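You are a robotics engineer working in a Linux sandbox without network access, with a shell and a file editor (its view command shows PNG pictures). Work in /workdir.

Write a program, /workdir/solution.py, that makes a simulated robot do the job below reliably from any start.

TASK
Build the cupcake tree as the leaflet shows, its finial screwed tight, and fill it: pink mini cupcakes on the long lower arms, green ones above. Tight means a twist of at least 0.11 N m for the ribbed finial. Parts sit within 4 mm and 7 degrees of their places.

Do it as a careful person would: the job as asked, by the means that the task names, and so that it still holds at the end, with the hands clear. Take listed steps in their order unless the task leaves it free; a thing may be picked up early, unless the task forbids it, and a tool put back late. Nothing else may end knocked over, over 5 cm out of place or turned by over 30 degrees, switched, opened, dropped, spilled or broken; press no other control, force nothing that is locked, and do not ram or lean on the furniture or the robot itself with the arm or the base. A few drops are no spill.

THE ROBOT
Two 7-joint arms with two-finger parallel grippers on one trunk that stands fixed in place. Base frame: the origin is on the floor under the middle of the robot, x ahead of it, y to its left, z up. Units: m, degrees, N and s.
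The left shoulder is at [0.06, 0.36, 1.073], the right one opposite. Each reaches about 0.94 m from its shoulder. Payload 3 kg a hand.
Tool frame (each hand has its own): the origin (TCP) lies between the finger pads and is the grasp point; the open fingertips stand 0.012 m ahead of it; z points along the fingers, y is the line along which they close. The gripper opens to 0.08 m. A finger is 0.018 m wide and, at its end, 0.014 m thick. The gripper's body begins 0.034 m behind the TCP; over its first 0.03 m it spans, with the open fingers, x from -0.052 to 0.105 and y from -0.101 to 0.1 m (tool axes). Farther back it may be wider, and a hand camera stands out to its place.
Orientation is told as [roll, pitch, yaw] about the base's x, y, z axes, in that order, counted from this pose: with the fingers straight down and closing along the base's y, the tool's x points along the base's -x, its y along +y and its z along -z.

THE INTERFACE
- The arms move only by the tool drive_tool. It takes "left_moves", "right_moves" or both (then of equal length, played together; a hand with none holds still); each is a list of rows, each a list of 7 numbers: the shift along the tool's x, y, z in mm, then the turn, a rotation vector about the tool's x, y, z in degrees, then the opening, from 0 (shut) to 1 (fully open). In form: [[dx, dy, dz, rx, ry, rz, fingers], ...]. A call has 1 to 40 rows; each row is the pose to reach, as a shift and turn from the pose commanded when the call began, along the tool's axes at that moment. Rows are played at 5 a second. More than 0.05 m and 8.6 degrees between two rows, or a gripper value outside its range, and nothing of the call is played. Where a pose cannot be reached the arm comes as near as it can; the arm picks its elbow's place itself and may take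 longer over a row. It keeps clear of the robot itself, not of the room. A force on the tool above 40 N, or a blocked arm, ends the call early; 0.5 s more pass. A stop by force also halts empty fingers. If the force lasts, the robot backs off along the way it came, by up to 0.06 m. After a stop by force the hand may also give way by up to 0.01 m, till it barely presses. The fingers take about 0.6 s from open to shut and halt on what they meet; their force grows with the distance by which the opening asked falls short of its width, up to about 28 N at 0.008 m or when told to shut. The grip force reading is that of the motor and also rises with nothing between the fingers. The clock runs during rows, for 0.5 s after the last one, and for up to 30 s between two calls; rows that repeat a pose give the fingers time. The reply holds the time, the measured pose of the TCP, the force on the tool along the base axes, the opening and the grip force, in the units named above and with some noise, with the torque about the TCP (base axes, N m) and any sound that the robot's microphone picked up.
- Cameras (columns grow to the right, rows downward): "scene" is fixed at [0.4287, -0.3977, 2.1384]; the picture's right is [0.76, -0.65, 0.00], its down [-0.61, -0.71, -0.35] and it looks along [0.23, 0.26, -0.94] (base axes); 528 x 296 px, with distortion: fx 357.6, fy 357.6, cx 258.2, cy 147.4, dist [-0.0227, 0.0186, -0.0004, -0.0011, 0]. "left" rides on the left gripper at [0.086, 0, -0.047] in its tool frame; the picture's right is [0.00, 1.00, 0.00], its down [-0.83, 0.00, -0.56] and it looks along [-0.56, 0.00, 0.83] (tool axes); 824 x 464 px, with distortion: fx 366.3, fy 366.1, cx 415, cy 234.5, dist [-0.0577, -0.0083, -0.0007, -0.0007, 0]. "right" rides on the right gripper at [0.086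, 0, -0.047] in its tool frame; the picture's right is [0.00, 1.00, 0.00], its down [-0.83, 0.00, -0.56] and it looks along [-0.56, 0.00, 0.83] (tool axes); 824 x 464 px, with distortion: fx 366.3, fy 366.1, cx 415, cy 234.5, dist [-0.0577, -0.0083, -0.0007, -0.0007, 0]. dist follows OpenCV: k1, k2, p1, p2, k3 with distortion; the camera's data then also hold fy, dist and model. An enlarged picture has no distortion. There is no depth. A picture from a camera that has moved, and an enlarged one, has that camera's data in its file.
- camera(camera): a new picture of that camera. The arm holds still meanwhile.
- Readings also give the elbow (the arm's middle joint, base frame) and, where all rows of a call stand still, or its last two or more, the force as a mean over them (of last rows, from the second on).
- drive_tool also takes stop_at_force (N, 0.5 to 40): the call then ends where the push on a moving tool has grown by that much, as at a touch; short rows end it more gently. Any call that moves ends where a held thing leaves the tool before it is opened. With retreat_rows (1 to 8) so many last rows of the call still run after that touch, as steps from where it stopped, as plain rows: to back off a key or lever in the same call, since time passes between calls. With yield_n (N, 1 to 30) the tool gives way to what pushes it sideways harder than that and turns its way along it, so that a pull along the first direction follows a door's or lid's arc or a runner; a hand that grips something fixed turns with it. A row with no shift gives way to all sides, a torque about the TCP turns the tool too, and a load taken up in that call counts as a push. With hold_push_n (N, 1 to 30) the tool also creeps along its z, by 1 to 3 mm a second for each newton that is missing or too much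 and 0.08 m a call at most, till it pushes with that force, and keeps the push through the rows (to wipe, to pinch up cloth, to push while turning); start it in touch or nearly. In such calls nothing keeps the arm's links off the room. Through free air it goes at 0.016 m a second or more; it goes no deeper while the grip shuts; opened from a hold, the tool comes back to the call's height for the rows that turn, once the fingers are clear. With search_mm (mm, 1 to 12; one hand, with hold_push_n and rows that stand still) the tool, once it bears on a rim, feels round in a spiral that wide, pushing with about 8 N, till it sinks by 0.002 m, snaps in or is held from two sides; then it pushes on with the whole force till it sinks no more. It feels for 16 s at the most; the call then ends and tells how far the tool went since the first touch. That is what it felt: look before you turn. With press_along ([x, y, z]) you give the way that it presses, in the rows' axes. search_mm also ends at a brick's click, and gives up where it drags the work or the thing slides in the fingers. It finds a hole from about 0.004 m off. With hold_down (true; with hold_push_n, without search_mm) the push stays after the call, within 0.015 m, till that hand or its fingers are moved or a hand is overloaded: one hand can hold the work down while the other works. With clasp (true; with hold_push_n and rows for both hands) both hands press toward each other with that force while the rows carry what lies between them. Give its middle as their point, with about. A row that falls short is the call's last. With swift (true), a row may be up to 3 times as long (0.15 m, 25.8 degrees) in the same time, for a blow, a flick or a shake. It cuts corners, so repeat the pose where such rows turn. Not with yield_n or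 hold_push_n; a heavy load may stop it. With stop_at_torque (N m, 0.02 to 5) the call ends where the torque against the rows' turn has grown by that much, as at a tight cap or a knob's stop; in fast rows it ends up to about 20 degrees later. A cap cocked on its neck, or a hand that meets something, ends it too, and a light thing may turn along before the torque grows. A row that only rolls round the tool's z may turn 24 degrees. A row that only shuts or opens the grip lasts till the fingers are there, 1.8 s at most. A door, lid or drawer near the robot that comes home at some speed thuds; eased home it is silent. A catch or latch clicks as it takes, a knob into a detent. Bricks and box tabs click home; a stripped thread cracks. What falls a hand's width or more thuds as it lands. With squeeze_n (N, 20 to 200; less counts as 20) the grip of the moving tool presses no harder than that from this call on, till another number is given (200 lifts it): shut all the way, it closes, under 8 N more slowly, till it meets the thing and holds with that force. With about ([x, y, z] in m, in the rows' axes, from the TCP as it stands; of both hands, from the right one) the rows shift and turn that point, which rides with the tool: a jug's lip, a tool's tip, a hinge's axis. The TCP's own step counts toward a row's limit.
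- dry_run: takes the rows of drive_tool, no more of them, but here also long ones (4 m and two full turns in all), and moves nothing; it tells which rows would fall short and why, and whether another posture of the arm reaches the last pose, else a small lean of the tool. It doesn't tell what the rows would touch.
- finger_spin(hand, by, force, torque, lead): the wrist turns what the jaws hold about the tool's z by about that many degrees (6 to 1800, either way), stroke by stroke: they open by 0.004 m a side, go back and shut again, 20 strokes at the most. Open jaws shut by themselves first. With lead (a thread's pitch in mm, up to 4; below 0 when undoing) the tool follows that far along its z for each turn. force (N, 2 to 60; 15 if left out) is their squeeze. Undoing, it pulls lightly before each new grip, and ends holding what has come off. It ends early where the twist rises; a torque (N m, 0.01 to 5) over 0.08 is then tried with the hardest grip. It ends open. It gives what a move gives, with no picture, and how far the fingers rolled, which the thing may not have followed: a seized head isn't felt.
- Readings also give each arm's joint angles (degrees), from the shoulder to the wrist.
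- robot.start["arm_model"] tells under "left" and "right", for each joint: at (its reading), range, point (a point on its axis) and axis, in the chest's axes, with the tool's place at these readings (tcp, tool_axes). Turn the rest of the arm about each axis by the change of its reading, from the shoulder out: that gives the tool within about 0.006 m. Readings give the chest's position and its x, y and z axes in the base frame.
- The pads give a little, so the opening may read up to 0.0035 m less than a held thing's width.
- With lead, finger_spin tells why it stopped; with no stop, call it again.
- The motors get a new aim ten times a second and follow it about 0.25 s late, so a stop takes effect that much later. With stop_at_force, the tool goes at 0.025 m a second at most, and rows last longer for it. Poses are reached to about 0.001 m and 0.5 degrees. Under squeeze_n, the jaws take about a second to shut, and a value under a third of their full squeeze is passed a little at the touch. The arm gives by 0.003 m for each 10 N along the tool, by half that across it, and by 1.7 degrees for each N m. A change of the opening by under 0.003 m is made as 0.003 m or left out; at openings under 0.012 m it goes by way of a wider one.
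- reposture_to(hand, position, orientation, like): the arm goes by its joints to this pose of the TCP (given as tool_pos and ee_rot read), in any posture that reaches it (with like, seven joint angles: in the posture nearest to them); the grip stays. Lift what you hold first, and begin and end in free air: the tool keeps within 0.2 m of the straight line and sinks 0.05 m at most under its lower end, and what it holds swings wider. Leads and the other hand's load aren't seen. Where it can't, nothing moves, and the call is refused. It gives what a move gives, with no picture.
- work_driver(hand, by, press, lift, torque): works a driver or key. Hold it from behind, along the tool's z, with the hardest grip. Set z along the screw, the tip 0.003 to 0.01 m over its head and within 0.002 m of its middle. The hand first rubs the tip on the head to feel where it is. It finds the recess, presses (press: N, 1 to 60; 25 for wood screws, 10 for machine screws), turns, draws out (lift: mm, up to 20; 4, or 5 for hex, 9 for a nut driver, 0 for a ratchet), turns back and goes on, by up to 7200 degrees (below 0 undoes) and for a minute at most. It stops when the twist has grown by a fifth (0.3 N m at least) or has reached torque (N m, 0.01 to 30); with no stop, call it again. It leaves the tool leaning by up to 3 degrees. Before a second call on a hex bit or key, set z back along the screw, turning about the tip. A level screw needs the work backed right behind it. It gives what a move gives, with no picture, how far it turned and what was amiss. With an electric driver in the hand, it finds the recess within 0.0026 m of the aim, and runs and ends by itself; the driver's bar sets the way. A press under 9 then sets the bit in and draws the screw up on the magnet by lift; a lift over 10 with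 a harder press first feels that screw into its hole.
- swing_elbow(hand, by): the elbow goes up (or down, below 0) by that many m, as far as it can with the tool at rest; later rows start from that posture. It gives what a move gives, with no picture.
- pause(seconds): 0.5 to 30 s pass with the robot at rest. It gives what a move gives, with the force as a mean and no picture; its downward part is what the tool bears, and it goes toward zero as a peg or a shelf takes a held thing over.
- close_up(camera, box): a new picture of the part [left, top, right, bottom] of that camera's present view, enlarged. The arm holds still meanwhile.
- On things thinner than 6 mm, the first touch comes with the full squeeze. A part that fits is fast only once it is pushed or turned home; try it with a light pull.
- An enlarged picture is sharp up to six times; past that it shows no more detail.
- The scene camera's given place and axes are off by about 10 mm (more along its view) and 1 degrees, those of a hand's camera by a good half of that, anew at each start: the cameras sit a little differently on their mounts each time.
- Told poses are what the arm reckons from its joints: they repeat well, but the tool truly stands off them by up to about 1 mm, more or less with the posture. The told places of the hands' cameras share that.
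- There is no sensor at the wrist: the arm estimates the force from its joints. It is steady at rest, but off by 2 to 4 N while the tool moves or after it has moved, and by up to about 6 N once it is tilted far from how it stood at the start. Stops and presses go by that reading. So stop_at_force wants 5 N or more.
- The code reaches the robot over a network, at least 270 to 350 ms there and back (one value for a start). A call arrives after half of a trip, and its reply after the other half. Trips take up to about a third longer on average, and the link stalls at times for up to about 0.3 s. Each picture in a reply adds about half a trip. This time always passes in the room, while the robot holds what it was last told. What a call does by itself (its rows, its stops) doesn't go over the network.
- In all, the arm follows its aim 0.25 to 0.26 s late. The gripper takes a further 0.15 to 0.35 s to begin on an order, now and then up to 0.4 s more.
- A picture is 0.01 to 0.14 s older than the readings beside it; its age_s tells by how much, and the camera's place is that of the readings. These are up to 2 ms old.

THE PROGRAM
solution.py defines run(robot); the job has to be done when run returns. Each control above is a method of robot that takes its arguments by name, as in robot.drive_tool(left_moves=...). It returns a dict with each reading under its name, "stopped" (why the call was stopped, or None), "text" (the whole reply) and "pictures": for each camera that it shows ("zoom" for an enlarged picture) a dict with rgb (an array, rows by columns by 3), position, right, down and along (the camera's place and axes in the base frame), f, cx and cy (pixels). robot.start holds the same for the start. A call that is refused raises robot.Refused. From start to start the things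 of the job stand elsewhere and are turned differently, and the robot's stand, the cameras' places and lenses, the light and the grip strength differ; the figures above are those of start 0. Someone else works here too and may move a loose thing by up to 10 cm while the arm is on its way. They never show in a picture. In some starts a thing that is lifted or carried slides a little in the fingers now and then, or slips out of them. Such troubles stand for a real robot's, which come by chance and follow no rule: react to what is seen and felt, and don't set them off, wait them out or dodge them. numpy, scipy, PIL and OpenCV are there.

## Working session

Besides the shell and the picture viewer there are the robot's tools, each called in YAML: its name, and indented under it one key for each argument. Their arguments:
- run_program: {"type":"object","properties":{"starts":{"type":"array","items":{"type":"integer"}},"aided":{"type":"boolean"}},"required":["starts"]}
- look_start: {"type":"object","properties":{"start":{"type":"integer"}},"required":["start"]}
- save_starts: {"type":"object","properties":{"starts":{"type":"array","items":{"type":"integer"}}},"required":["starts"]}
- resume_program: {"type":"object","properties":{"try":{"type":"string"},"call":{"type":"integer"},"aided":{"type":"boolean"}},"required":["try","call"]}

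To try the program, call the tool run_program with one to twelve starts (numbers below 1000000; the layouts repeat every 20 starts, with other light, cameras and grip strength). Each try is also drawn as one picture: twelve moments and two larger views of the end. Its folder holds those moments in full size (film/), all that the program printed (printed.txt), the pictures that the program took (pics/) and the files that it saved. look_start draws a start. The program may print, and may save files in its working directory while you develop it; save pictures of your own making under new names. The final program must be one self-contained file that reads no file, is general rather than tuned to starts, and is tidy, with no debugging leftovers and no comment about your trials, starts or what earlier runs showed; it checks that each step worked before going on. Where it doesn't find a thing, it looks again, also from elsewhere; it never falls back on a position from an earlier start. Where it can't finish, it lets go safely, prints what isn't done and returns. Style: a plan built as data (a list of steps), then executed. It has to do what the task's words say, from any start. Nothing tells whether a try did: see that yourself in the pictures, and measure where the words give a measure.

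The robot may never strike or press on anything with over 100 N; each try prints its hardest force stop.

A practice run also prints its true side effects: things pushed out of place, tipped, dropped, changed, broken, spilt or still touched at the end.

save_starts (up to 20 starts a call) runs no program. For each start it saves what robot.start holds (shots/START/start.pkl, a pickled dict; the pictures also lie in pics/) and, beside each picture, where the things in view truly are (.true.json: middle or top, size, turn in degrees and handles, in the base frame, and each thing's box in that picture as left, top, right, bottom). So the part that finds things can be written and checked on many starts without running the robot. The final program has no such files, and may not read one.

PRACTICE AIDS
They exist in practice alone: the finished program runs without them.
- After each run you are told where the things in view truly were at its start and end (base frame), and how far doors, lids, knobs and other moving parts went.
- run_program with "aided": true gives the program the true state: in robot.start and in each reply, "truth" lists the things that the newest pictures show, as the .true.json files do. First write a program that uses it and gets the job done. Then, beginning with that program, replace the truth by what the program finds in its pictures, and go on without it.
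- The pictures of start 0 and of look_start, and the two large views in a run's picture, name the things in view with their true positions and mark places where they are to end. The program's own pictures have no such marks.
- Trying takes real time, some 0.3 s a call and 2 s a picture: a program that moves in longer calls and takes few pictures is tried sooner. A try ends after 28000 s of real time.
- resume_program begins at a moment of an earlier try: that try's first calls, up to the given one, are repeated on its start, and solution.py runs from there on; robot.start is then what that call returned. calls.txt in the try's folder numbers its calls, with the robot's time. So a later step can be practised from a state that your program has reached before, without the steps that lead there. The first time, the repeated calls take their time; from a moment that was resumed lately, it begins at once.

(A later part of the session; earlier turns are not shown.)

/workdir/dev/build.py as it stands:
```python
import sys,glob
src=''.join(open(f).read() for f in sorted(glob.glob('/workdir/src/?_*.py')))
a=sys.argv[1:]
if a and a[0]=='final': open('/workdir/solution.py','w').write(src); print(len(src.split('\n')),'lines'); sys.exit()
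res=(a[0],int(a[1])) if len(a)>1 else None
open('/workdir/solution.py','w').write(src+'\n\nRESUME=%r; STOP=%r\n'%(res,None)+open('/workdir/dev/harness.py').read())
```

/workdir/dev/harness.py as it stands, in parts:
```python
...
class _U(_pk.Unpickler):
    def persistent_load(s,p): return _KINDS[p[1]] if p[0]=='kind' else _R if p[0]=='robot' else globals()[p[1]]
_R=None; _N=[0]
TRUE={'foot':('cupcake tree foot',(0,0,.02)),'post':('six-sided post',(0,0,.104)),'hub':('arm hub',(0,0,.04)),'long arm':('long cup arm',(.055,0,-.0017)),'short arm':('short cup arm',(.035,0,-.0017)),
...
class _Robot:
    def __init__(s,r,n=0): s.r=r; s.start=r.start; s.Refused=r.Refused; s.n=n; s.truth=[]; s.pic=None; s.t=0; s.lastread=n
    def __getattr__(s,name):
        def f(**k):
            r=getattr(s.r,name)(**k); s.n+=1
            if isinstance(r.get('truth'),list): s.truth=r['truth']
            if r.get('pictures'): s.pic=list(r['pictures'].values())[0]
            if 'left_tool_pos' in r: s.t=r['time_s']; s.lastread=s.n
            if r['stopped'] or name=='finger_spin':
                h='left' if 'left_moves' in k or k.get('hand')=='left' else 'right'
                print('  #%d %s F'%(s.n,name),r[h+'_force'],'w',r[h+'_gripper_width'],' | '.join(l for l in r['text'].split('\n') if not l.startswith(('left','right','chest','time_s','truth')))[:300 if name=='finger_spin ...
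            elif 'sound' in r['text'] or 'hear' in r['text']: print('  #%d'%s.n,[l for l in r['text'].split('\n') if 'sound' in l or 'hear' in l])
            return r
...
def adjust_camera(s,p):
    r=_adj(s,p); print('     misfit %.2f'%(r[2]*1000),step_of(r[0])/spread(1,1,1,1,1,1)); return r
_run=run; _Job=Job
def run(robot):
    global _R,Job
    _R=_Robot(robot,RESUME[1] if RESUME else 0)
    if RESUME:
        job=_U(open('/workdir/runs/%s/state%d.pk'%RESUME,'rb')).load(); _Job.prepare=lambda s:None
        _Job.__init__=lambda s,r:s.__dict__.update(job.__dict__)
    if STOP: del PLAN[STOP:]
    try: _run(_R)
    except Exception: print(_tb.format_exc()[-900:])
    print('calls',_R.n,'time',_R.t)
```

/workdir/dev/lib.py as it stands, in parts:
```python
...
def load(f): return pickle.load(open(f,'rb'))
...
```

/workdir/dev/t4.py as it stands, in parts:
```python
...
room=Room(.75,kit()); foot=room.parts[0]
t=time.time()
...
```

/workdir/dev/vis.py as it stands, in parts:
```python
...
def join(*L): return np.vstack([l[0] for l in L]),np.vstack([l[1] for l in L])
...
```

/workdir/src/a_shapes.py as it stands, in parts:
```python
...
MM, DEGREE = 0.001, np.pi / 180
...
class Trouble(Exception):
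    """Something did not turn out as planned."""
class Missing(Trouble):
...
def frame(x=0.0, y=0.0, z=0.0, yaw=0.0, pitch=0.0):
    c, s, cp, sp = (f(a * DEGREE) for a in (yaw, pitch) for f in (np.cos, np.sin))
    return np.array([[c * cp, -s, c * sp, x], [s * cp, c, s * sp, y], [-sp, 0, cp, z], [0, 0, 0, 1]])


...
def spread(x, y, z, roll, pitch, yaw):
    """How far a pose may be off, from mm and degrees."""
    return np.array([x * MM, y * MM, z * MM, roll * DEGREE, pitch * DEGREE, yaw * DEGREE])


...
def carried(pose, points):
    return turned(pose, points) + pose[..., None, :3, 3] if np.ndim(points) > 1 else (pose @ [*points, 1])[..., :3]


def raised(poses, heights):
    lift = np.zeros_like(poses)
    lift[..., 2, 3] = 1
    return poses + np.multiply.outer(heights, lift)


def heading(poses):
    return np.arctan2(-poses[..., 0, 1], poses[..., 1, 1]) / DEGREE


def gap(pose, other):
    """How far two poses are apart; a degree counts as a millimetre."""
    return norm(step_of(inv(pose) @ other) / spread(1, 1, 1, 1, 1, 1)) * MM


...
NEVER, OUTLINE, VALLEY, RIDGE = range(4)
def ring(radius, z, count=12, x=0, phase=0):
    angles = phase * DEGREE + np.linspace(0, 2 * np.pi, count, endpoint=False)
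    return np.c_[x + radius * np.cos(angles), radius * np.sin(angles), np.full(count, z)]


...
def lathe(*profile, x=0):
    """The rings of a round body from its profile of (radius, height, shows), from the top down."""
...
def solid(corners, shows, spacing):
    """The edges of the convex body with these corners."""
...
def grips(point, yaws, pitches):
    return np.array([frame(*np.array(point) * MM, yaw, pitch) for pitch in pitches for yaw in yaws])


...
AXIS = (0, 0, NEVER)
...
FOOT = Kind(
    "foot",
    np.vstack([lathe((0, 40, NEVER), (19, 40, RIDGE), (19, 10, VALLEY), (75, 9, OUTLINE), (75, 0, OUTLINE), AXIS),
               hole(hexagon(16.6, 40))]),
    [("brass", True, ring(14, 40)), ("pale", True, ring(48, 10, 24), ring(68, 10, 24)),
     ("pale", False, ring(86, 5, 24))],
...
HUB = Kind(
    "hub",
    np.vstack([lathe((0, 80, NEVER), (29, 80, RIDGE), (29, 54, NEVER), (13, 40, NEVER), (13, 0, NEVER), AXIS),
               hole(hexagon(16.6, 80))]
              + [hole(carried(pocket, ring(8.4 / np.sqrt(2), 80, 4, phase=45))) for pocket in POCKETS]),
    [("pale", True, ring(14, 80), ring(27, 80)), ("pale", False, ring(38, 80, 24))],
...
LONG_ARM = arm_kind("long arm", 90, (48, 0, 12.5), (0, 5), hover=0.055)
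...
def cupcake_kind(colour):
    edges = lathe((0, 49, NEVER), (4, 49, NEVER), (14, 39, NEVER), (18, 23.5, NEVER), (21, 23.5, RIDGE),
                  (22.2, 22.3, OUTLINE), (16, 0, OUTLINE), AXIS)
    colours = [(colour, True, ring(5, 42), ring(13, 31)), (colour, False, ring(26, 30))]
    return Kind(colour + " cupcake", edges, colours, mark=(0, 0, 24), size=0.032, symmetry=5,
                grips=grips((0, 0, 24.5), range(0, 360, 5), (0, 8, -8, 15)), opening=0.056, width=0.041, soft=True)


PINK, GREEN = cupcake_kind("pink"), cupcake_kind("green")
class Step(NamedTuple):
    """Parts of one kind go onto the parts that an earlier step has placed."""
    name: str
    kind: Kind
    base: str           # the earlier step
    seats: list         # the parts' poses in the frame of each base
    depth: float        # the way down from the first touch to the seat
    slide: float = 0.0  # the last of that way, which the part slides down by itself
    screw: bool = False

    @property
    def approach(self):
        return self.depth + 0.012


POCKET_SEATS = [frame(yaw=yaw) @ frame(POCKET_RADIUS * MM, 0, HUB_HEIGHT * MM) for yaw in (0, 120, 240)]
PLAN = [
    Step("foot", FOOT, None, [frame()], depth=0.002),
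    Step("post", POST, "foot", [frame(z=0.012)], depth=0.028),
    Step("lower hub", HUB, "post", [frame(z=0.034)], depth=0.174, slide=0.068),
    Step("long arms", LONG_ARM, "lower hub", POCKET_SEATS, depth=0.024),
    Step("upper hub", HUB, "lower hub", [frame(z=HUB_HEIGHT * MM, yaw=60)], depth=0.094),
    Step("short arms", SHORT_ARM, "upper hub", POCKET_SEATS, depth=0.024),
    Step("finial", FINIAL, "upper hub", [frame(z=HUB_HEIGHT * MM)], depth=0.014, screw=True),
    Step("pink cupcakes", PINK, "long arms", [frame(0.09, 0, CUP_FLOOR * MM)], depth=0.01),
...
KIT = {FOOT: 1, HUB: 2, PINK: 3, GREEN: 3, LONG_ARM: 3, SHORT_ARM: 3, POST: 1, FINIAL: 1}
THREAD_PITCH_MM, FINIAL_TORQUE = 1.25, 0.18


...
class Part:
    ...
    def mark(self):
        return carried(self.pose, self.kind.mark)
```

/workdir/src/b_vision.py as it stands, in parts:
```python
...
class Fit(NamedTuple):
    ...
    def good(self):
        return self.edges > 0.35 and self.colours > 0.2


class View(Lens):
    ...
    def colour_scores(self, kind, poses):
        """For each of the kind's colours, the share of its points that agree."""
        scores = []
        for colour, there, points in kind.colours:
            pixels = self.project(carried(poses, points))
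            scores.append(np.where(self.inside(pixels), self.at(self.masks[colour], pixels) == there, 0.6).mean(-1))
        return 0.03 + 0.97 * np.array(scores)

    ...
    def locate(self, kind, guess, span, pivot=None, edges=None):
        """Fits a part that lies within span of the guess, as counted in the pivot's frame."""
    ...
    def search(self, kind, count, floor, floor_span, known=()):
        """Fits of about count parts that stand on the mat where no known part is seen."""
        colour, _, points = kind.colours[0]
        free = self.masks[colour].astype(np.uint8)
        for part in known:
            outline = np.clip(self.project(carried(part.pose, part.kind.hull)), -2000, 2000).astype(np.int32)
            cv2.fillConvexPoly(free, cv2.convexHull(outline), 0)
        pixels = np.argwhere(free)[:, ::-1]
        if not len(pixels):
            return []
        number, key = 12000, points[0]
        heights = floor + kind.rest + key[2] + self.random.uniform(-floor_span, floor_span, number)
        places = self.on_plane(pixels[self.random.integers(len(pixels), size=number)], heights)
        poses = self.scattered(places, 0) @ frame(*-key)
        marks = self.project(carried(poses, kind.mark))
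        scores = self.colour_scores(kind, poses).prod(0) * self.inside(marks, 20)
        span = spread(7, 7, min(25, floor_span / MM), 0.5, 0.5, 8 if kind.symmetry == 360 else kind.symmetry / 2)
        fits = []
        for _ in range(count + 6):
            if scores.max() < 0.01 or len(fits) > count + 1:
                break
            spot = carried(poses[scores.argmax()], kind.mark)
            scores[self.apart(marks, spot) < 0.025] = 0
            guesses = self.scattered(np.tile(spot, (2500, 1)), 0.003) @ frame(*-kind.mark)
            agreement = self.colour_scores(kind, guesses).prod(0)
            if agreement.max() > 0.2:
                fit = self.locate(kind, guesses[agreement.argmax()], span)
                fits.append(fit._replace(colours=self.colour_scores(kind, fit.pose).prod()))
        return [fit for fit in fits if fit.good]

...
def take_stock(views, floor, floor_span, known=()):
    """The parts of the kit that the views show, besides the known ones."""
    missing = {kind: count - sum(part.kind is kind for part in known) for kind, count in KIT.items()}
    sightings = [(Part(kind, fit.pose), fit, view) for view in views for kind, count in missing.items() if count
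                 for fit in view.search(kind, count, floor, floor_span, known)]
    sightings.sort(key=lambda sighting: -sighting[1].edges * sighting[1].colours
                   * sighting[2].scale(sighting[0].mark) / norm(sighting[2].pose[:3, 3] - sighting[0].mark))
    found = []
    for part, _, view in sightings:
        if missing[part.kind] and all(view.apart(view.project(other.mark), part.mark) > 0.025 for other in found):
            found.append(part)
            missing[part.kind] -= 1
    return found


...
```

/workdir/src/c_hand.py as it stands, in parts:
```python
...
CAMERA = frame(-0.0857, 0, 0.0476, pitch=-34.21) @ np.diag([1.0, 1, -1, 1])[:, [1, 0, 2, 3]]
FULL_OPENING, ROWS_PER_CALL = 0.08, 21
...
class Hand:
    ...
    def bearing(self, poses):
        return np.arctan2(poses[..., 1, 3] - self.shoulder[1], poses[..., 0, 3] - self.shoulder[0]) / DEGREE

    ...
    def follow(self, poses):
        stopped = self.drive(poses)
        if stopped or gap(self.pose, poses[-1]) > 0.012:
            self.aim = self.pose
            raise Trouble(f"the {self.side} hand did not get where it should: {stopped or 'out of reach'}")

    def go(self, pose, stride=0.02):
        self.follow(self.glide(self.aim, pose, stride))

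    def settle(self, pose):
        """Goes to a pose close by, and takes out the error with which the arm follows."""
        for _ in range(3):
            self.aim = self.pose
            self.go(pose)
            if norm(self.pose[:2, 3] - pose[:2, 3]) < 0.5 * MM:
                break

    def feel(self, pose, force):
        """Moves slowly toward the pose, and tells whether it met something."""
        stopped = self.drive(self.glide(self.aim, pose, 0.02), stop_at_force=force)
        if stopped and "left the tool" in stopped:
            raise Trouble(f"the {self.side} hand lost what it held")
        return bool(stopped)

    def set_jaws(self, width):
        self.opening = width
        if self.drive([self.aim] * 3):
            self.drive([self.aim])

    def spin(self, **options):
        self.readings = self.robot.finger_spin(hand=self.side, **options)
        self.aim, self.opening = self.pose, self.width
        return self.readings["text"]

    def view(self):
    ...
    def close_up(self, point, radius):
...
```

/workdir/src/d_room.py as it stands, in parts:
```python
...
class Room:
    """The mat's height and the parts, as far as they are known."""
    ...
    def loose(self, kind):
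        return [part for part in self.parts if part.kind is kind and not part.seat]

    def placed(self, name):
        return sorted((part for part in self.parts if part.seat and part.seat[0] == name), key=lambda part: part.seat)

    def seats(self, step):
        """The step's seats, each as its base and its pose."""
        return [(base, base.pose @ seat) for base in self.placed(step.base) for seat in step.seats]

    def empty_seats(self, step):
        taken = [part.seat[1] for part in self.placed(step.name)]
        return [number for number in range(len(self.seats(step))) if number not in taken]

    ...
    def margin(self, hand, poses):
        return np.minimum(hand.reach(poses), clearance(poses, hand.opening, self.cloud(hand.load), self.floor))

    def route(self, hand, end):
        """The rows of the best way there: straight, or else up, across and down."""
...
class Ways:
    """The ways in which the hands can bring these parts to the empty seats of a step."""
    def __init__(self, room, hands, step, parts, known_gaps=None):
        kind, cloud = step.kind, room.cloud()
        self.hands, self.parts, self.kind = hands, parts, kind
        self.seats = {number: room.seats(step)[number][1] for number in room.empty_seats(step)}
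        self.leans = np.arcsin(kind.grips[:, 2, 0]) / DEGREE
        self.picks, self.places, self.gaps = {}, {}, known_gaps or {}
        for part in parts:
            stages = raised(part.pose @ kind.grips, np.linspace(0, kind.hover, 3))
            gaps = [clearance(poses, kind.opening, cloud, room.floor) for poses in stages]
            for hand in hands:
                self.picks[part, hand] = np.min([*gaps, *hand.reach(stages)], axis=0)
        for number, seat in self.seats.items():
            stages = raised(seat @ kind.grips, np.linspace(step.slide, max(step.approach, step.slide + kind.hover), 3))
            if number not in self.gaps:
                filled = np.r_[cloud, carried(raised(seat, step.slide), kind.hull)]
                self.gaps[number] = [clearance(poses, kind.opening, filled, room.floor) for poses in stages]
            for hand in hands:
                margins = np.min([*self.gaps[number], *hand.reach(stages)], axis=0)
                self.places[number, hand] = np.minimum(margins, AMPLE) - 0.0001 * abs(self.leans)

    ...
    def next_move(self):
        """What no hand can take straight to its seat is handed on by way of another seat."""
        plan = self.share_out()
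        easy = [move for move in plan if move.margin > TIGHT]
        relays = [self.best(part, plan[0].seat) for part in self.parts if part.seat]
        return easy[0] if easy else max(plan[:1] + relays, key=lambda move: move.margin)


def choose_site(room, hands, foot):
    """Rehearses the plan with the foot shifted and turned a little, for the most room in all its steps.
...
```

```bash
cd /workdir; mkdir -p old; cp -r src old/src_013; python3 - <<'E'
import re
def sub(f,a,b):
    s=open(f).read(); assert s.count(a)==1,(f,a,s.count(a)); open(f,'w').write(s.replace(a,b))
A='src/a_shapes.py'
sub(A,'''    edges = lathe((0, 49, NEVER), (4, 49, NEVER), (14, 39, NEVER), (18, 23.5, NEVER), (21, 23.5, RIDGE),
                  (22.2, 22.3, OUTLINE), (16, 0, OUTLINE), AXIS)
''','''    paper = solid(np.vstack([ring(22.6, 22.3, 36), ring(16.3, 0, 36)]), OUTLINE, 2)
    edges = np.vstack([lathe((0, 49, NEVER), (4, 49, NEVER), (8, 43, NEVER), (21, 23.5, VALLEY), (22.6, 23.5, NEVER),
                             (16.3, 0, OUTLINE), AXIS),
                       lathe(AXIS, (14, 39, NEVER), AXIS), paper[abs(paper[:, 5]) > 0.5]])
''')
sub(A,'''    slide: float = 0.0  # the last of that way, which the part slides down by itself
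''','''    stop: float = 0.0   # where the hand stops on that way; from there the part slides or is screwed down
''')
sub(A,'depth=0.174, slide=0.068','depth=0.174, stop=0.068')
sub(A,'depth=0.014, screw=True','depth=0.014, stop=0.01, screw=True')
s=open('src/d_room.py').read().replace('step.slide','step.stop'); open('src/d_room.py','w').write(s)
B='src/b_vision.py'
sub(B,'self.edges > 0.35 and self.colours > 0.2','self.edges > 0.35 and self.colours > 0.5')
sub(B,'''                fits.append(fit._replace(colours=self.colour_scores(kind, fit.pose).prod()))''','''                fits.append(fit._replace(colours=self.colour_scores(kind, fit.pose).prod() ** 0.4))''')
sub(B,'sighting[1].edges * sighting[1].colours','sighting[1].edges * sighting[1].colours ** 2')
C='src/c_hand.py'
sub(C,'''    def spin(self, **options):
        self.readings = self.robot.finger_spin(hand=self.side, **options)
        self.aim, self.opening = self.pose, self.width
        return self.readings["text"]
''','''    def tighten(self):
        """Screws for some turns, and tells whether the twist rose to the finial's torque."""
        self.readings = self.robot.finger_spin(hand=self.side, by=1800, force=20, torque=FINIAL_TORQUE,
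                                               lead=THREAD_PITCH_MM)
        self.aim, self.opening = self.pose, self.width
        return "rose to the torque" in self.readings["text"]
''')
E
cat > src/e_job.py <<'E'
# ---------------------------------------------------------------- the job

LOOKOUTS = [(0.66, 0.22, 1.05), (0.7, 0.34, 1.05), (0.72, 0.15, 1.06), (0.56, 0.3, 1.08)]  # x, |y|, z
LOOKOUT_PITCH = 12
TABLE_HEIGHT, TABLE_SPAN = 0.78, 0.15  # where the mat is looked for
# The hand's yaw and pitch, and where it has the target: ahead, aside and below
CALIBRATION_VIEWS = [(0, 0, 0.04, 0, 0.16), (0, 18, 0, 0, 0.09), (55, 0, 0.02, 0.04, 0.1), (0, -12, 0.03, -0.04, 0.09),
                     (-60, -8, -0.02, 0, 0.07), (-115, 8, 0.02, 0, 0.08), (-170, 0, -0.03, 0, 0.12)]
PART_SPAN = spread(7, 7, 1, 1, 1, 8)
GRIP_SPANS = [spread(5, 0.5, 5, 0.5, 6, 0.5), spread(10, 1, 14, 2, 25, 3)]
SQUEEZED = 0.94  # how wide a soft part is between the jaws
# Where a part is tried next if it does not go in: mm, mm and degrees from its seat
TRIES = [(0, 0, 0), (0, 0, 0), (1.4, 0, 3), (-1.4, 0, -3), (0, 1.4, -3), (0, -1.4, 3)]
SEAT_TOLERANCE = 0.0025
HOLDER_DEPTH = 0.03
SETBACKS_ALLOWED = 6


class Job:
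    def __init__(self, robot):
        self.hands = [Hand(robot, side) for side in ("left", "right")]
        self.room = Room()
        self.calibrated = False

    # -- moving

    def travel(self, hand, pose):
        if gap(hand.aim, pose) > MM:
            hand.follow(self.room.route(hand, pose))

    def make_way(self, hand):
        for other in self.hands:
            if other is not hand:
                self.travel(other, other.home)

    # -- looking

    def survey(self, floor_span=MM):
        """Finds the loose parts anew, from one place after another until the whole kit is accounted for."""
        found = [part for part in self.room.parts if part.seat]
        for x, y, z in LOOKOUTS:
            views = []
            for hand in sorted(self.hands, key=lambda hand: hand.sign * hand.aim[1, 3]):
                hand.opening = FULL_OPENING
                self.travel(hand, frame(x, y * hand.sign, z, pitch=LOOKOUT_PITCH))
                views.append(hand.view())
            if self.room.floor is None:
                hubs = [fit for view in views for fit in view.search(HUB, 2, TABLE_HEIGHT, TABLE_SPAN) if fit.edges > 0.7]
                if not hubs:
                    continue
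                self.room.floor = np.median([fit.pose[2, 3] for fit in hubs])
            found += take_stock(views, self.room.floor, floor_span, found)
            if len(found) == sum(KIT.values()):
                break
        self.room.parts = found

    def calibrate(self, hand, target):
        """Finds how the hand's camera sits, from views of one part. Gives the mat's height as it saw it."""
        self.make_way(hand)
        sightings, misfit = [], np.inf
        for yaw, pitch, ahead, aside, height in CALIBRATION_VIEWS:
            pose = frame(*target.mark, yaw * hand.sign, pitch) @ frame(-ahead, -aside, height)
            if self.room.margin(hand, pose[None])[0] < 0.01:
                continue
            self.travel(hand, pose)
            slack = 14 if len(sightings) < 3 else 7
            view = hand.close_up(target.mark, target.kind.size + slack * MM)
            fit = view.locate(target.kind, target.pose, spread(slack, slack, slack, 1.5, 1.5, 6))
            if fit.good:
                sightings.append((view.told, inv(view.pose) @ fit.pose))
                hand.fix, target.pose, misfit = adjust_camera(sightings, target)
        if len(sightings) < 5 or misfit > 0.5 * MM:
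            hand.fix = np.eye(4)
            raise Trouble(f"the {hand.side} camera's views of a {target.kind.name} do not agree")
        return target.mark[2] - target.kind.mark[2] - target.kind.rest

    def measure(self, hand, part, yaw=None, span=PART_SPAN):
        """Refines a part's pose: from where the hand is, or else from the side that the yaw gives."""
        viewpoints = self.room.viewpoints(hand, part, heading(hand.aim) if yaw is None else yaw)
        for pose in ([hand.aim] if yaw is None else []) + viewpoints[:2]:
            self.travel(hand, pose)
            for _ in range(2):
                fit = hand.close_up(part.mark, part.kind.size + span[0] / 2).locate(part.kind, part.pose, span)
                if not fit.good:
                    break
                before, part.pose = part.mark, fit.pose
                if norm(part.mark - before) < 0.7 * span[0]:
                    return
        raise Missing(part)

    def measure_grip(self, hand):
        """Finds how the load sits between the jaws."""
        kind = hand.load.kind
        edges = kind.edges.copy()
        edges[:, :2] *= SQUEEZED if kind.soft else 1
        for span in GRIP_SPANS:
            view = hand.close_up(carried(hand.pose @ inv(hand.grip), kind.mark), kind.size + span[2])
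            pose = view.told @ inv(CAMERA)
            fit = view.locate(kind, pose @ inv(hand.grip), span, pivot=pose, edges=edges)
            if fit.good:
                hand.grip = inv(fit.pose) @ pose
                return
        raise Trouble(f"the {kind.name} does not sit in the {hand.side} hand as it should")

    def still_holds(self, hand):
        kind = hand.load.kind
        if not kind.soft:
            return hand.width > kind.width / 2
        return hand.view().colour_scores(kind, hand.pose @ inv(hand.grip))[0] > 0.4

    # -- handling

    def pick(self, hand, part, grip, lift):
        kind = part.kind
        hand.opening = kind.opening
        for _ in range(3):
            self.travel(hand, raised(part.pose @ grip, kind.hover))
            self.measure(hand, part)
            if gap(hand.aim, raised(part.pose @ grip, kind.hover)) < 0.008:
                break
        else:
            raise Trouble(f"the {kind.name} cannot be seen well enough to grip it")
        hand.settle(raised(part.pose @ grip, kind.hover - 0.015))
        if hand.feel(part.pose @ grip, force=8):
            raise Trouble(f"the {hand.side} hand met something over the {kind.name}")
        hand.set_jaws(kind.width if kind.soft else 0.0)
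        if abs(hand.width - kind.width) > 0.003:
            raise Trouble(f"the {hand.side} hand did not get hold of the {kind.name}")
        hand.load, hand.grip, part.seat = part, inv(part.pose) @ hand.pose, None
        hand.go(raised(hand.aim, lift), stride=0.012)

    def release(self, hand):
        kind, hand.load = hand.load.kind, None
        hand.set_jaws(kind.opening)
        hand.go(raised(hand.aim, kind.hover))

    def lower(self, hand, seat, depth, stop):
        """Feels the load down along the seat's axis, and tells whether it got there."""
        def height():
            return (inv(seat) @ hand.pose @ inv(hand.grip))[2, 3]

        soft = hand.load.kind.soft
        goal = stop if stop or soft else -2 * SEAT_TOLERANCE
        for force in (6, 9, 12):
            before = height()
            touched = hand.feel(hand.aim @ inv(hand.grip) @ frame(z=goal - before) @ hand.grip, force)
            if height() < stop + SEAT_TOLERANCE:
                return touched or goal == stop
            if soft or height() > min(before - MM, depth - 0.002):
                break
        return False

    def insert(self, hand, seat, depth, stop=0.0):
        """Brings the load into a seat. Where it catches, it is lifted and tried a little aside."""
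        self.travel(hand, seat @ frame(z=depth + APPROACH) @ hand.grip)
        for x, y, yaw in TRIES:
            self.measure_grip(hand)
            aim = seat @ frame(x * MM, y * MM, 0, yaw)
            hand.settle(aim @ frame(z=depth + 0.004) @ hand.grip)
            if self.lower(hand, aim, depth, stop):
                return
            hand.go(aim @ frame(z=depth + APPROACH) @ hand.grip)
        raise Trouble(f"the {hand.load.kind.name} does not go in")

    # -- steps

    def prepare(self):
        self.room = Room()
        self.survey(floor_span=0.01)
        floors = []
        for hand in self.hands:
            targets = self.room.loose(HUB) + self.room.loose(LONG_ARM)
            if not targets:
                raise Trouble("the kit is not to be seen")
            x, y, z = LOOKOUTS[0]
            floors.append(self.calibrate(hand, min(targets, key=lambda part: norm(part.mark - (x, y * hand.sign, z)))))
        self.room.floor, self.calibrated = np.mean(floors), True

    def place_foot(self, step):
        foot, = self.room.loose(FOOT)
        hand = min(self.hands, key=lambda hand: norm(hand.shoulder - foot.mark))
        self.make_way(hand)
        self.measure(hand, foot, hand.bearing(foot.pose), spread(7, 7, 1, 0.3, 0.3, 30))
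        foot.pose, site = choose_site(self.room, self.hands, foot)
        hand.opening = FOOT.opening
        margins = np.min([self.room.margin(hand, raised(pose @ FOOT.grips, height))
                          for pose in (foot.pose, site) for height in (0, FOOT.hover)], axis=0)
        grip = FOOT.grips[np.argmax(np.minimum(margins, 0.03) - 2e-5 * abs(heading(site @ FOOT.grips) - hand.bearing(site)))]
        self.pick(hand, foot, grip, lift=0.015)
        hand.go(raised(site @ hand.grip, 0.015), stride=0.012)
        hand.go(site @ hand.grip, stride=0.005)
        foot.pose, foot.seat = site, (step.name, 0)
        self.release(hand)
        self.measure(hand, foot)

    def place_next(self, step):
        kind = step.kind
        parts = self.room.loose(kind) + (self.room.placed(step.name) if kind.soft else [])
        _, hand, part, number, turn, grip = move = Ways(self.room, self.hands, step, parts).next_move()
        if move.margin < 0:
            raise Trouble(f"no hand has room to place a {kind.name}")
        part.pose = part.pose @ turn
        self.make_way(hand)
        base, seat = self.room.seats(step)[number]
        hand.opening = kind.opening
        self.measure(hand, base, heading(seat @ grip))
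        _, seat = self.room.seats(step)[number]
        self.pick(hand, part, grip, kind.hover)
        self.insert(hand, seat, step.depth, step.stop)
        if step.screw and not any(hand.tighten() for _ in range(5)):
            raise Trouble(f"the {kind.name} does not get tight")
        part.pose, part.seat = seat, (step.name, number)
        self.release(hand)
        self.measure(hand, part)

    def to_do(self, step):
        return len(self.room.empty_seats(step)) if step.base else 1 - len(self.room.placed(step.name))

    def work(self):
        self.empty_hands()
        if not self.calibrated:
            self.prepare()
        self.survey()
        for step in PLAN:
            while self.to_do(step):
                if len(self.room.loose(step.kind)) < self.to_do(step):
                    self.survey()
                if len(self.room.loose(step.kind)) < self.to_do(step):
                    raise Trouble(f"a {step.kind.name} is not to be found")
                (self.place_next if step.base else self.place_foot)(step)

    def empty_hands(self):
        """Puts back what a hand still holds."""
        for hand in self.hands:
            if hand.load:
                if self.still_holds(hand):
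                    self.insert(hand, hand.load.pose, HOLDER_DEPTH)
                self.release(hand)
            elif hand.width < hand.opening + 0.003 or hand.opening == 0:
                hand.set_jaws(min(FULL_OPENING, hand.width + 0.012))

    def finish(self):
        for hand in self.hands:
            self.travel(hand, hand.home)


def run(robot):
    job = Job(robot)
    for _ in range(SETBACKS_ALLOWED):
        try:
            job.work()
            break
        except (Trouble, robot.Refused) as trouble:
            print("Setback:", trouble)
            if isinstance(trouble, Missing) and trouble.part.kind is FOOT:
                trouble.part.seat = None
    job.finish()
E
python3 - <<'E'
def sub(f,a,b):
    s=open(f).read(); assert s.count(a)==1,(f,a,s.count(a)); open(f,'w').write(s.replace(a,b))
sub('/workdir/src/a_shapes.py','''
    @property
    def approach(self):
        return self.depth + 0.012
''','')
sub('/workdir/src/a_shapes.py','THREAD_PITCH_MM, FINIAL_TORQUE = 1.25, 0.18','THREAD_PITCH_MM, FINIAL_TORQUE = 1.25, 0.18\nAPPROACH = 0.012  # how far over its first touch a part is carried')
sub('/workdir/src/d_room.py','''            stages = raised(seat @ kind.grips, np.linspace(step.stop, max(step.approach, step.stop + kind.hover), 3))
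''','''            top = max(step.depth + APPROACH, step.stop + kind.hover)
            stages = raised(seat @ kind.grips, np.linspace(step.stop, top, 3))
''')
sub('/workdir/src/e_job.py','''            elif hand.width < hand.opening + 0.003 or hand.opening == 0:
                hand.set_jaws(min(FULL_OPENING, hand.width + 0.012))
''','''            elif hand.opening in (0, PINK.width):
                hand.set_jaws(min(FULL_OPENING, hand.width + 0.012))
''')
H='/workdir/dev/harness.py'
sub(H,'''            if isinstance(r.get('truth'),list): s.truth=r['truth']
''','''            if isinstance(r.get('truth'),list):
                s.truth=r['truth']
                if r.get('pictures'):
                    new=[t for t in s.truth if not any(t['name']==o['name'] and norm(np.subtract(t['centre'],o['centre']))<0.006 for o in s.seen)]
                    if new and s.n>6: print('  #%d truth new:'%s.n,[(t['name'],t['centre'],t['yaw'],t['tilt']) for t in new if t['centre'][2]<0.8 or t['tilt']>3]) if any(t['centre'][2]<0.8 or t['tilt']>3 for t in new) else None
                    s.seen+=new
''')
sub(H,'s.truth=[]; s.pic=None','s.truth=[]; s.seen=[]; s.pic=None')
sub(H,"job=_U(open('/workdir/runs/%s/state%d.pk'%RESUME,'rb')).load(); _Job.prepare=lambda s:None","job=_U(open('/workdir/runs/%s/state%d.pk'%RESUME,'rb')).load(); _sv=_Job.survey\n        def _once(s,*a,**k): _Job.survey=_sv\n        _Job.survey=_once")
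sub(H,"print('calls',_R.n,'time',_R.t)","print('calls',_R.n,'time',_R.t,'cpu %.0f wall %.0f'%(_time.process_time(),_time.time()-_T0))")
sub(H,"_R=None; _N=[0]","_R=None; _N=[0]; _T0=_time.time()")
sub(H,"    try: _run(_R)\n    except Exception: print(_tb.format_exc()[-900:])","""    import sys; out=sys.stdout; sys.stdout=open('log.txt','w',buffering=1)
    try: _run(_R)
    except Exception: print(_tb.format_exc()[-900:])
    sys.stdout=out; print(''.join(l[:200].rstrip()+'\\n' for l in open('log.txt') if l.startswith(('Setback','Not','Trace')) or 'Error' in l)[:900],end='')""")
E
python3 dev/build.py; cd dev; python3 t3.py 2 3 4 5 6 7 8 9 | grep -v floor | cut -c1-330; sed -i 's/step.slide/step.stop/' t4.py; python3 t4.py | grep -v view
```

```text
    17 !!foo 6,1,-17,-15 | pos 3,-2,-10,-3 | hub 1,-4,-4,0 | hub 0,-3,-5,0 | fin 3,-4,-7,-6 | pin 3,-7,-5,2 | gre 1,-4,-3,0 | pin 6,-11,-11,-2 | gre 4,-6,-8,-2 | pin -1,3,13,0 | gre 0,0,3,1 | sho -2,-5,-5,0 | lon -3,-5,-6,0 | sho -4,-2,-4,1 | lon 0,-1,-11,0 | sho -2,0,-7,0 | lon -1,0,-5,0 9.8s
    17 !!foo 9,0,-13,16 | pos 2,-5,-4,-3 | hub 1,-3,-3,0 | hub 0,-4,-2,0 | fin 3,-6,-6,3 | pin 3,-6,-7,0 | gre 6,-7,-7,0 | pin 0,-2,1,0 | gre -5,1,11,-1 | pin 0,-2,1,-1 | gre -6,3,11,0 | sho 2,-2,-5,0 | lon 4,-1,-6,0 | sho -2,0,2,0 | lon 0,0,-3,0 | sho 0,0,-4,0 | lon 0,0,-1,0 9.5s
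    17 foo 4,3,-2,-2 | pos 1,0,1,-1 | hub 0,0,3,0 | hub -1,0,4,0 | fin 5,-1,-2,-7 | pin 2,-1,-1,-2 | gre 1,0,6,-1 | pin 2,-2,2,0 | gre 0,0,3,0 | pin -1,3,10,1 | gre -8,10,22,0 | sho -2,-1,5,0 | lon 0,2,1,0 | sho 2,-5,1,0 | lon 3,-6,-2,0 | sho 4,-6,-1,0 | lon 6,-6,-5,0 9.9s
    16 foo -4,2,4,7 | pos 5,2,-7,0 | hub -3,1,2,0 | hub -2,2,1,0 | fin 0,1,-3,0 | pin 0,1,0,-2 | gre -8,5,15,-1 | pin -4,6,12,2 | gre 1,0,-6,0 | pin -7,12,18,-1 | gre -7,9,11,0 | sho -3,2,4,0 | lon -3,3,4,0 | sho -2,4,2,0 | lon -1,3,-1,0 | !!sho -2,-103,2,0 | lon -3,2,1,0 9.5s
    17 !!foo 9,2,-6,-10 | pos 4,-1,-1,-2 | hub 1,0,2,0 | hub 1,-1,2,0 | fin -7,1,2,3 | pin 2,-2,1,-2 | gre -3,1,14,-1 | pin 4,-5,-2,0 | gre 5,-5,-6,0 | pin -4,10,22,2 | gre -7,8,20,0 | sho 1,-2,4,0 | lon 0,-3,5,0 | sho 1,0,-3,0 | lon 1,0,-1,0 | sho 2,0,-3,0 | lon 1,0,0,0 8.9s
    17 !!foo -11,19,-7,28 | !!pos -14,17,-1,5 | hub -11,14,-2,0 | !!hub -12,15,-1,0 | fin -9,16,-6,-4 | pin -11,14,0,-2 | gre -5,13,-9,0 | pin -8,12,-1,-2 | !!gre -11,16,0,1 | pin -6,10,-11,1 | !!gre -14,21,7,0 | !!sho -16,14,1,0 | !!lon -17,14,1,0 | sho 2,-3,-8,1 | lon 0,-4,-4,0 | sho 0,-5,0,0 | lon 5,-2,-12,0 9.0s
    17 foo -1,8,6,-7 | pos -5,3,10,3 | hub -8,4,13,0 | hub -10,3,15,0 | fin -9,4,13,-2 | pin -6,2,10,0 | gre -15,7,27,1 | pin -6,0,8,0 | gre -11,5,16,1 | pin -7,0,2,1 | gre -12,6,16,0 | sho 0,1,8,0 | lon -5,7,13,0 | sho 0,0,3,1 | lon 0,0,6,0 | sho -2,0,11,0 | lon -3,-1,11,0 9.0s
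    17 foo -1,-4,1,7 | pos 7,-1,-8,0 | hub 3,-2,-4,0 | hub 3,-2,-3,0 | fin 5,-2,-4,-4 | pin 4,-3,0,-1 | gre 4,-2,-5,0 | pin 1,0,7,-1 | gre 4,-2,-3,0 | pin 8,-9,-13,1 | gre 2,0,1,-2 | sho 2,-1,-5,1 | lon 2,-4,-2,0 | sho 4,-5,-6,0 | lon 4,-4,-6,0 | sho 0,-5,2,0 | lon 3,-4,-3,0 9.6s
[751. -50. 750.] 75.99999999999999 3.582148790359497
post 0 7.5 right [ 855. -210.] yaw 59 -> 105 lean -14 roll -4 -36 0.0s
lower hub 0 6.8 right [ 655. -190.] yaw 24 -> 70 lean 0 roll 35 -1 0.0s
long arms 2 6.1 right [655. 106.] yaw 180 -> 135 lean 0 roll -99 -71 0.0s
long arms 1 9.3 left [655. 322.] yaw 180 -> 15 lean -5 roll -131 95 0.0s
long arms 0 10.6 left [655. 214.] yaw 180 -> -104 lean -5 roll -122 -33 0.0s
upper hub 0 13.9 right [ 743. -190.] yaw 84 -> 70 lean 0 roll -26 -1 0.0s
short arms 2 7.6 right [655.  52.] yaw 0 -> 15 lean -10 roll 79 52 0.0s
short arms 1 7.7 right [655. 160.] yaw 180 -> 75 lean 10 roll -94 -8 0.0s
short arms 0 9.4 left [655. 268.] yaw 180 -> -44 lean 0 roll -126 31 0.0s
finial 0 13.9 right [ 800. -310.] yaw 29 -> 60 lean 0 roll 18 8 0.0s
pink cupcakes 2 7.6 right [ 655. -347.] yaw 134 -> 140 lean 8 roll -88 -79 1.0s
pink cupcakes 1 9.1 right [ 655. -422.] yaw -5 -> 25 lean 0 roll 44 44 0.8s
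pink cupcakes 0 8.7 left [644.3 -80.6] yaw 5 -> -94 lean 0 roll 88 -26 0.7s
pink cupcakes 1 9.0 right [ 655. -272.] yaw 10 -> 25 lean 0 roll 43 44 0.7s
green cupcakes 2 6.6 right [ 730. -422.] yaw -180 -> -149 lean 14 roll -140 -142 0.4s
green cupcakes 1 9.5 right [ 730. -347.] yaw 45 -> 65 lean 0 roll 1 -1 0.4s
green cupcakes 0 9.5 right [ 730. -272.] yaw 55 -> 75 lean 0 roll -2 -1 0.4s
```

run_program:
  starts: [10,11,12,13]
  aided: true

```text
start 10: the program ran to its end; ended at 897 s after 364 calls; force stops 0; side effects: none; picture: runs/015_start10/film.png
truly, at the start (base frame, m): cupcake tree foot middle [0.795, -0.05, 0.77], turned -60.0 degrees; six-sided post middle [0.855, -0.21, 0.858], turned -90.0 degrees; arm hub middle [0.655, -0.19, 0.79], turned -90.0 degrees; long cup arm middle [0.71, 0.322, 0.778], turned 0.0 degrees; pink mini cupcake middle [0.655, -0.272, 0.774], turned -90.0 degrees; long cup arm middle [0.71, 0.214, 0.778], turned 0.0 degrees; pink mini cupcake middle [0.655, -0.347, 0.774], turned -90.0 degrees; long cup arm middle [0.71, 0.106, 0.778], turned 0.0 degrees; pink mini cupcake middle [0.655, -0.422, 0.774], turned -90.0 degrees; arm hub middle [0.743, -0.19, 0.79], turned -90.0 degrees; short cup arm middle [0.69, 0.268, 0.778], turned 0.0 degrees; green mini cupcake middle [0.73, -0.272, 0.774], turned -90.0 degrees; short cup arm middle [0.69, 0.16, 0.778], turned 0.0 degrees; green mini cupcake middle [0.73, -0.347, 0.774], turned -90.0 degrees; short cup arm middle [0.69, 0.052, 0.778], turned 0.0 degrees; green mini cupcake middle [0.73, -0.422, 0.774], turned -90.0 degrees
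truly, at the end (base frame, m): cupcake tree foot middle [0.751, -0.051, 0.77], turned -44.0 degrees; six-sided post middle [0.751, -0.051, 0.866], turned -104.0 degrees; arm hub middle [0.751, -0.051, 0.836], turned -44.0 degrees; long cup arm middle [0.769, 0.023, 0.873], turned 76.0 degrees; pink mini cupcake middle [0.833, -0.128, 0.91], turned -75.0 degrees; long cup arm middle [0.678, -0.072, 0.873], turned -164.0 degrees; pink mini cupcake middle [0.643, -0.083, 0.911], turned -68.0 degrees; long cup arm middle [0.806, -0.104, 0.873], turned -44.0 degrees; pink mini cupcake middle [0.778, 0.059, 0.911], turned -157.0 degrees; arm hub middle [0.751, -0.051, 0.916], turned -104.0 degrees; short cup arm middle [0.711, -0.012, 0.954], turned 136.0 degrees; green mini cupcake middle [0.733, -0.122, 0.991], turned -80.0 degrees; short cup arm middle [0.738, -0.105, 0.954], turned -104.0 degrees; green mini cupcake middle [0.699, -0.001, 0.991], turned -62.0 degrees; short cup arm middle [0.805, -0.036, 0.954], turned 16.0 degrees; green mini cupcake middle [0.821, -0.031, 0.991], turned -56.0 degrees
calls 364 time 896.5 cpu 58 wall 1327

start 11: the program ran to its end; ended at 431 s after 211 calls; force stops 0; side effects: none; picture: runs/015_start11/film.png
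truly, at the start (base frame, m): cupcake tree foot middle [0.795, -0.05, 0.77], turned -60.0 degrees; six-sided post middle [0.855, -0.21, 0.858], turned -90.0 degrees; arm hub middle [0.655, -0.19, 0.79], turned -90.0 degrees; long cup arm middle [0.71, 0.322, 0.778], turned 0.0 degrees; pink mini cupcake middle [0.655, -0.272, 0.774], turned -90.0 degrees; long cup arm middle [0.71, 0.214, 0.778], turned 0.0 degrees; pink mini cupcake middle [0.655, -0.347, 0.774], turned -90.0 degrees; long cup arm middle [0.71, 0.106, 0.778], turned 0.0 degrees; pink mini cupcake middle [0.655, -0.422, 0.774], turned -90.0 degrees; arm hub middle [0.743, -0.19, 0.79], turned -90.0 degrees; short cup arm middle [0.69, 0.268, 0.778], turned 0.0 degrees; green mini cupcake middle [0.73, -0.272, 0.774], turned -90.0 degrees; short cup arm middle [0.69, 0.16, 0.778], turned 0.0 degrees; green mini cupcake middle [0.73, -0.347, 0.774], turned -90.0 degrees; short cup arm middle [0.69, 0.052, 0.778], turned 0.0 degrees; green mini cupcake middle [0.73, -0.422, 0.774], turned -90.0 degrees
truly, at the end (base frame, m): cupcake tree foot middle [0.753, -0.061, 0.77], turned -40.0 degrees; six-sided post middle [0.753, -0.061, 0.866], turned -39.0 degrees; arm hub middle [0.753, -0.062, 0.836], turned -39.0 degrees; long cup arm middle [0.682, -0.088, 0.873], turned -159.0 degrees; pink mini cupcake middle [0.655, -0.272, 0.774], turned -90.0 degrees; long cup arm middle [0.765, 0.013, 0.873], turned 81.0 degrees; pink mini cupcake middle [0.655, -0.347, 0.774], turned -90.0 degrees; long cup arm middle [0.811, -0.11, 0.873], turned -39.0 degrees; pink mini cupcake middle [0.655, -0.422, 0.774], turned -90.0 degrees; arm hub middle [0.753, -0.061, 0.916], turned -96.0 degrees; short cup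 arm middle [0.708, -0.029, 0.954], turned 144.0 degrees; green mini cupcake middle [0.73, -0.272, 0.774], turned -90.0 degrees; short cup arm middle [0.747, -0.117, 0.954], turned -96.0 degrees; green mini cupcake middle [0.73, -0.347, 0.774], turned -90.0 degrees; short cup arm middle [0.69, 0.052, 0.778], turned 0.0 degrees; green mini cupcake middle [0.73, -0.422, 0.774], turned -90.0 degrees
Setback: no hand has room to place a short arm
Setback: no hand has room to place a short arm
Setback: no hand has room to place a short arm
Setback: no hand has room to place a short arm
Setback: no hand has room to place a short arm
Setback: no hand has room to place a short arm
calls 211 time 430.9 cpu 53 wall 608

start 12: the program ran to its end; ended at 918 s after 382 calls; force stops 0; side effects: none; picture: runs/015_start12/film.png
truly, at the start (base frame, m): cupcake tree foot middle [0.795, -0.05, 0.77], turned -60.0 degrees; six-sided post middle [0.855, -0.21, 0.858], turned -90.0 degrees; arm hub middle [0.655, -0.19, 0.79], turned -90.0 degrees; long cup arm middle [0.71, 0.322, 0.778], turned 0.0 degrees; pink mini cupcake middle [0.655, -0.272, 0.774], turned -90.0 degrees; long cup arm middle [0.71, 0.214, 0.778], turned 0.0 degrees; pink mini cupcake middle [0.655, -0.347, 0.774], turned -90.0 degrees; long cup arm middle [0.71, 0.106, 0.778], turned 0.0 degrees; pink mini cupcake middle [0.655, -0.422, 0.774], turned -90.0 degrees; arm hub middle [0.743, -0.19, 0.79], turned -90.0 degrees; short cup arm middle [0.69, 0.268, 0.778], turned 0.0 degrees; green mini cupcake middle [0.73, -0.272, 0.774], turned -90.0 degrees; short cup arm middle [0.69, 0.16, 0.778], turned 0.0 degrees; green mini cupcake middle [0.73, -0.347, 0.774], turned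 -90.0 degrees; short cup arm middle [0.69, 0.052, 0.778], turned 0.0 degrees; green mini cupcake middle [0.73, -0.422, 0.774], turned -90.0 degrees
truly, at the end (base frame, m): cupcake tree foot middle [0.751, -0.049, 0.77], turned -44.0 degrees; six-sided post middle [0.751, -0.049, 0.866], turned -105.0 degrees; arm hub middle [0.751, -0.049, 0.836], turned -45.0 degrees; long cup arm middle [0.771, 0.024, 0.873], turned 75.0 degrees; pink mini cupcake middle [0.83, -0.13, 0.91], turned -79.0 degrees; long cup arm middle [0.678, -0.069, 0.873], turned -165.0 degrees; pink mini cupcake middle [0.644, -0.077, 0.911], turned -53.0 degrees; long cup arm middle [0.804, -0.104, 0.873], turned -45.0 degrees; pink mini cupcake middle [0.781, 0.058, 0.911], turned -155.0 degrees; arm hub middle [0.751, -0.049, 0.916], turned -105.0 degrees; short cup arm middle [0.712, -0.01, 0.954], turned 135.0 degrees; green mini cupcake middle [0.732, -0.12, 0.991], turned -78.0 degrees; short cup arm middle [0.737, -0.103, 0.954], turned -105.0 degrees; green mini cupcake middle [0.7, 0.001, 0.991], turned -68.0 degrees; short cup arm middle [0.805, -0.035, 0.954], turned 15.0 degrees; green mini cupcake middle [0.821, -0.031, 0.991], turned -60.0 degrees
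Setback: a pink cupcake is not where it should be
calls 382 time 917.4 cpu 61 wall 1379

start 13: the program ran to its end; ended at 432 s after 225 calls; force stops 0; side effects: none; picture: runs/015_start13/film.png
truly, at the start (base frame, m): cupcake tree foot middle [0.795, -0.05, 0.77], turned -60.0 degrees; six-sided post middle [0.855, -0.21, 0.858], turned -90.0 degrees; arm hub middle [0.655, -0.19, 0.79], turned -90.0 degrees; long cup arm middle [0.71, 0.322, 0.778], turned 0.0 degrees; pink mini cupcake middle [0.655, -0.272, 0.774], turned -90.0 degrees; long cup arm middle [0.71, 0.214, 0.778], turned 0.0 degrees; pink mini cupcake middle [0.655, -0.347, 0.774], turned -90.0 degrees; long cup arm middle [0.71, 0.106, 0.778], turned 0.0 degrees; pink mini cupcake middle [0.655, -0.422, 0.774], turned -90.0 degrees; arm hub middle [0.743, -0.19, 0.79], turned -90.0 degrees; short cup arm middle [0.69, 0.268, 0.778], turned 0.0 degrees; green mini cupcake middle [0.73, -0.272, 0.774], turned -90.0 degrees; short cup arm middle [0.69, 0.16, 0.778], turned 0.0 degrees; green mini cupcake middle [0.73, -0.347, 0.774], turned -90.0 degrees; short cup arm middle [0.69, 0.052, 0.778], turned 0.0 degrees; green mini cupcake middle [0.73, -0.422, 0.774], turned -90.0 degrees
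truly, at the end (base frame, m): cupcake tree foot middle [0.752, -0.061, 0.77], turned -40.0 degrees; six-sided post middle [0.752, -0.061, 0.866], turned -102.0 degrees; arm hub middle [0.753, -0.061, 0.836], turned -42.0 degrees; long cup arm middle [0.681, -0.085, 0.873], turned -162.0 degrees; pink mini cupcake middle [0.655, -0.272, 0.774], turned -90.0 degrees; long cup arm middle [0.768, 0.013, 0.873], turned 78.0 degrees; pink mini cupcake middle [0.655, -0.347, 0.774], turned -90.0 degrees; long cup arm middle [0.809, -0.112, 0.873], turned -42.0 degrees; pink mini cupcake middle [0.655, -0.422, 0.774], turned -90.0 degrees; arm hub middle [0.753, -0.061, 0.916], turned -104.0 degrees; short cup arm middle [0.712, -0.023, 0.954], turned 136.0 degrees; green mini cupcake middle [0.73, -0.272, 0.774], turned -90.0 degrees; short cup arm middle [0.739, -0.116, 0.954], turned -104.0 degrees; green mini cupcake middle [0.73, -0.347, 0.774], turned -90.0 degrees; short cup arm middle [0.69, 0.052, 0.778], turned 0.0 degrees; green mini cupcake middle [0.73, -0.422, 0.774], turned -90.0 degrees
Setback: no hand has room to place a short arm
Setback: no hand has room to place a short arm
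Setback: no hand has room to place a short arm
Setback: no hand has room to place a short arm
Setback: no hand has room to place a short arm
Setback: no hand has room to place a short arm
calls 225 time 431.8 cpu 54 wall 650
```

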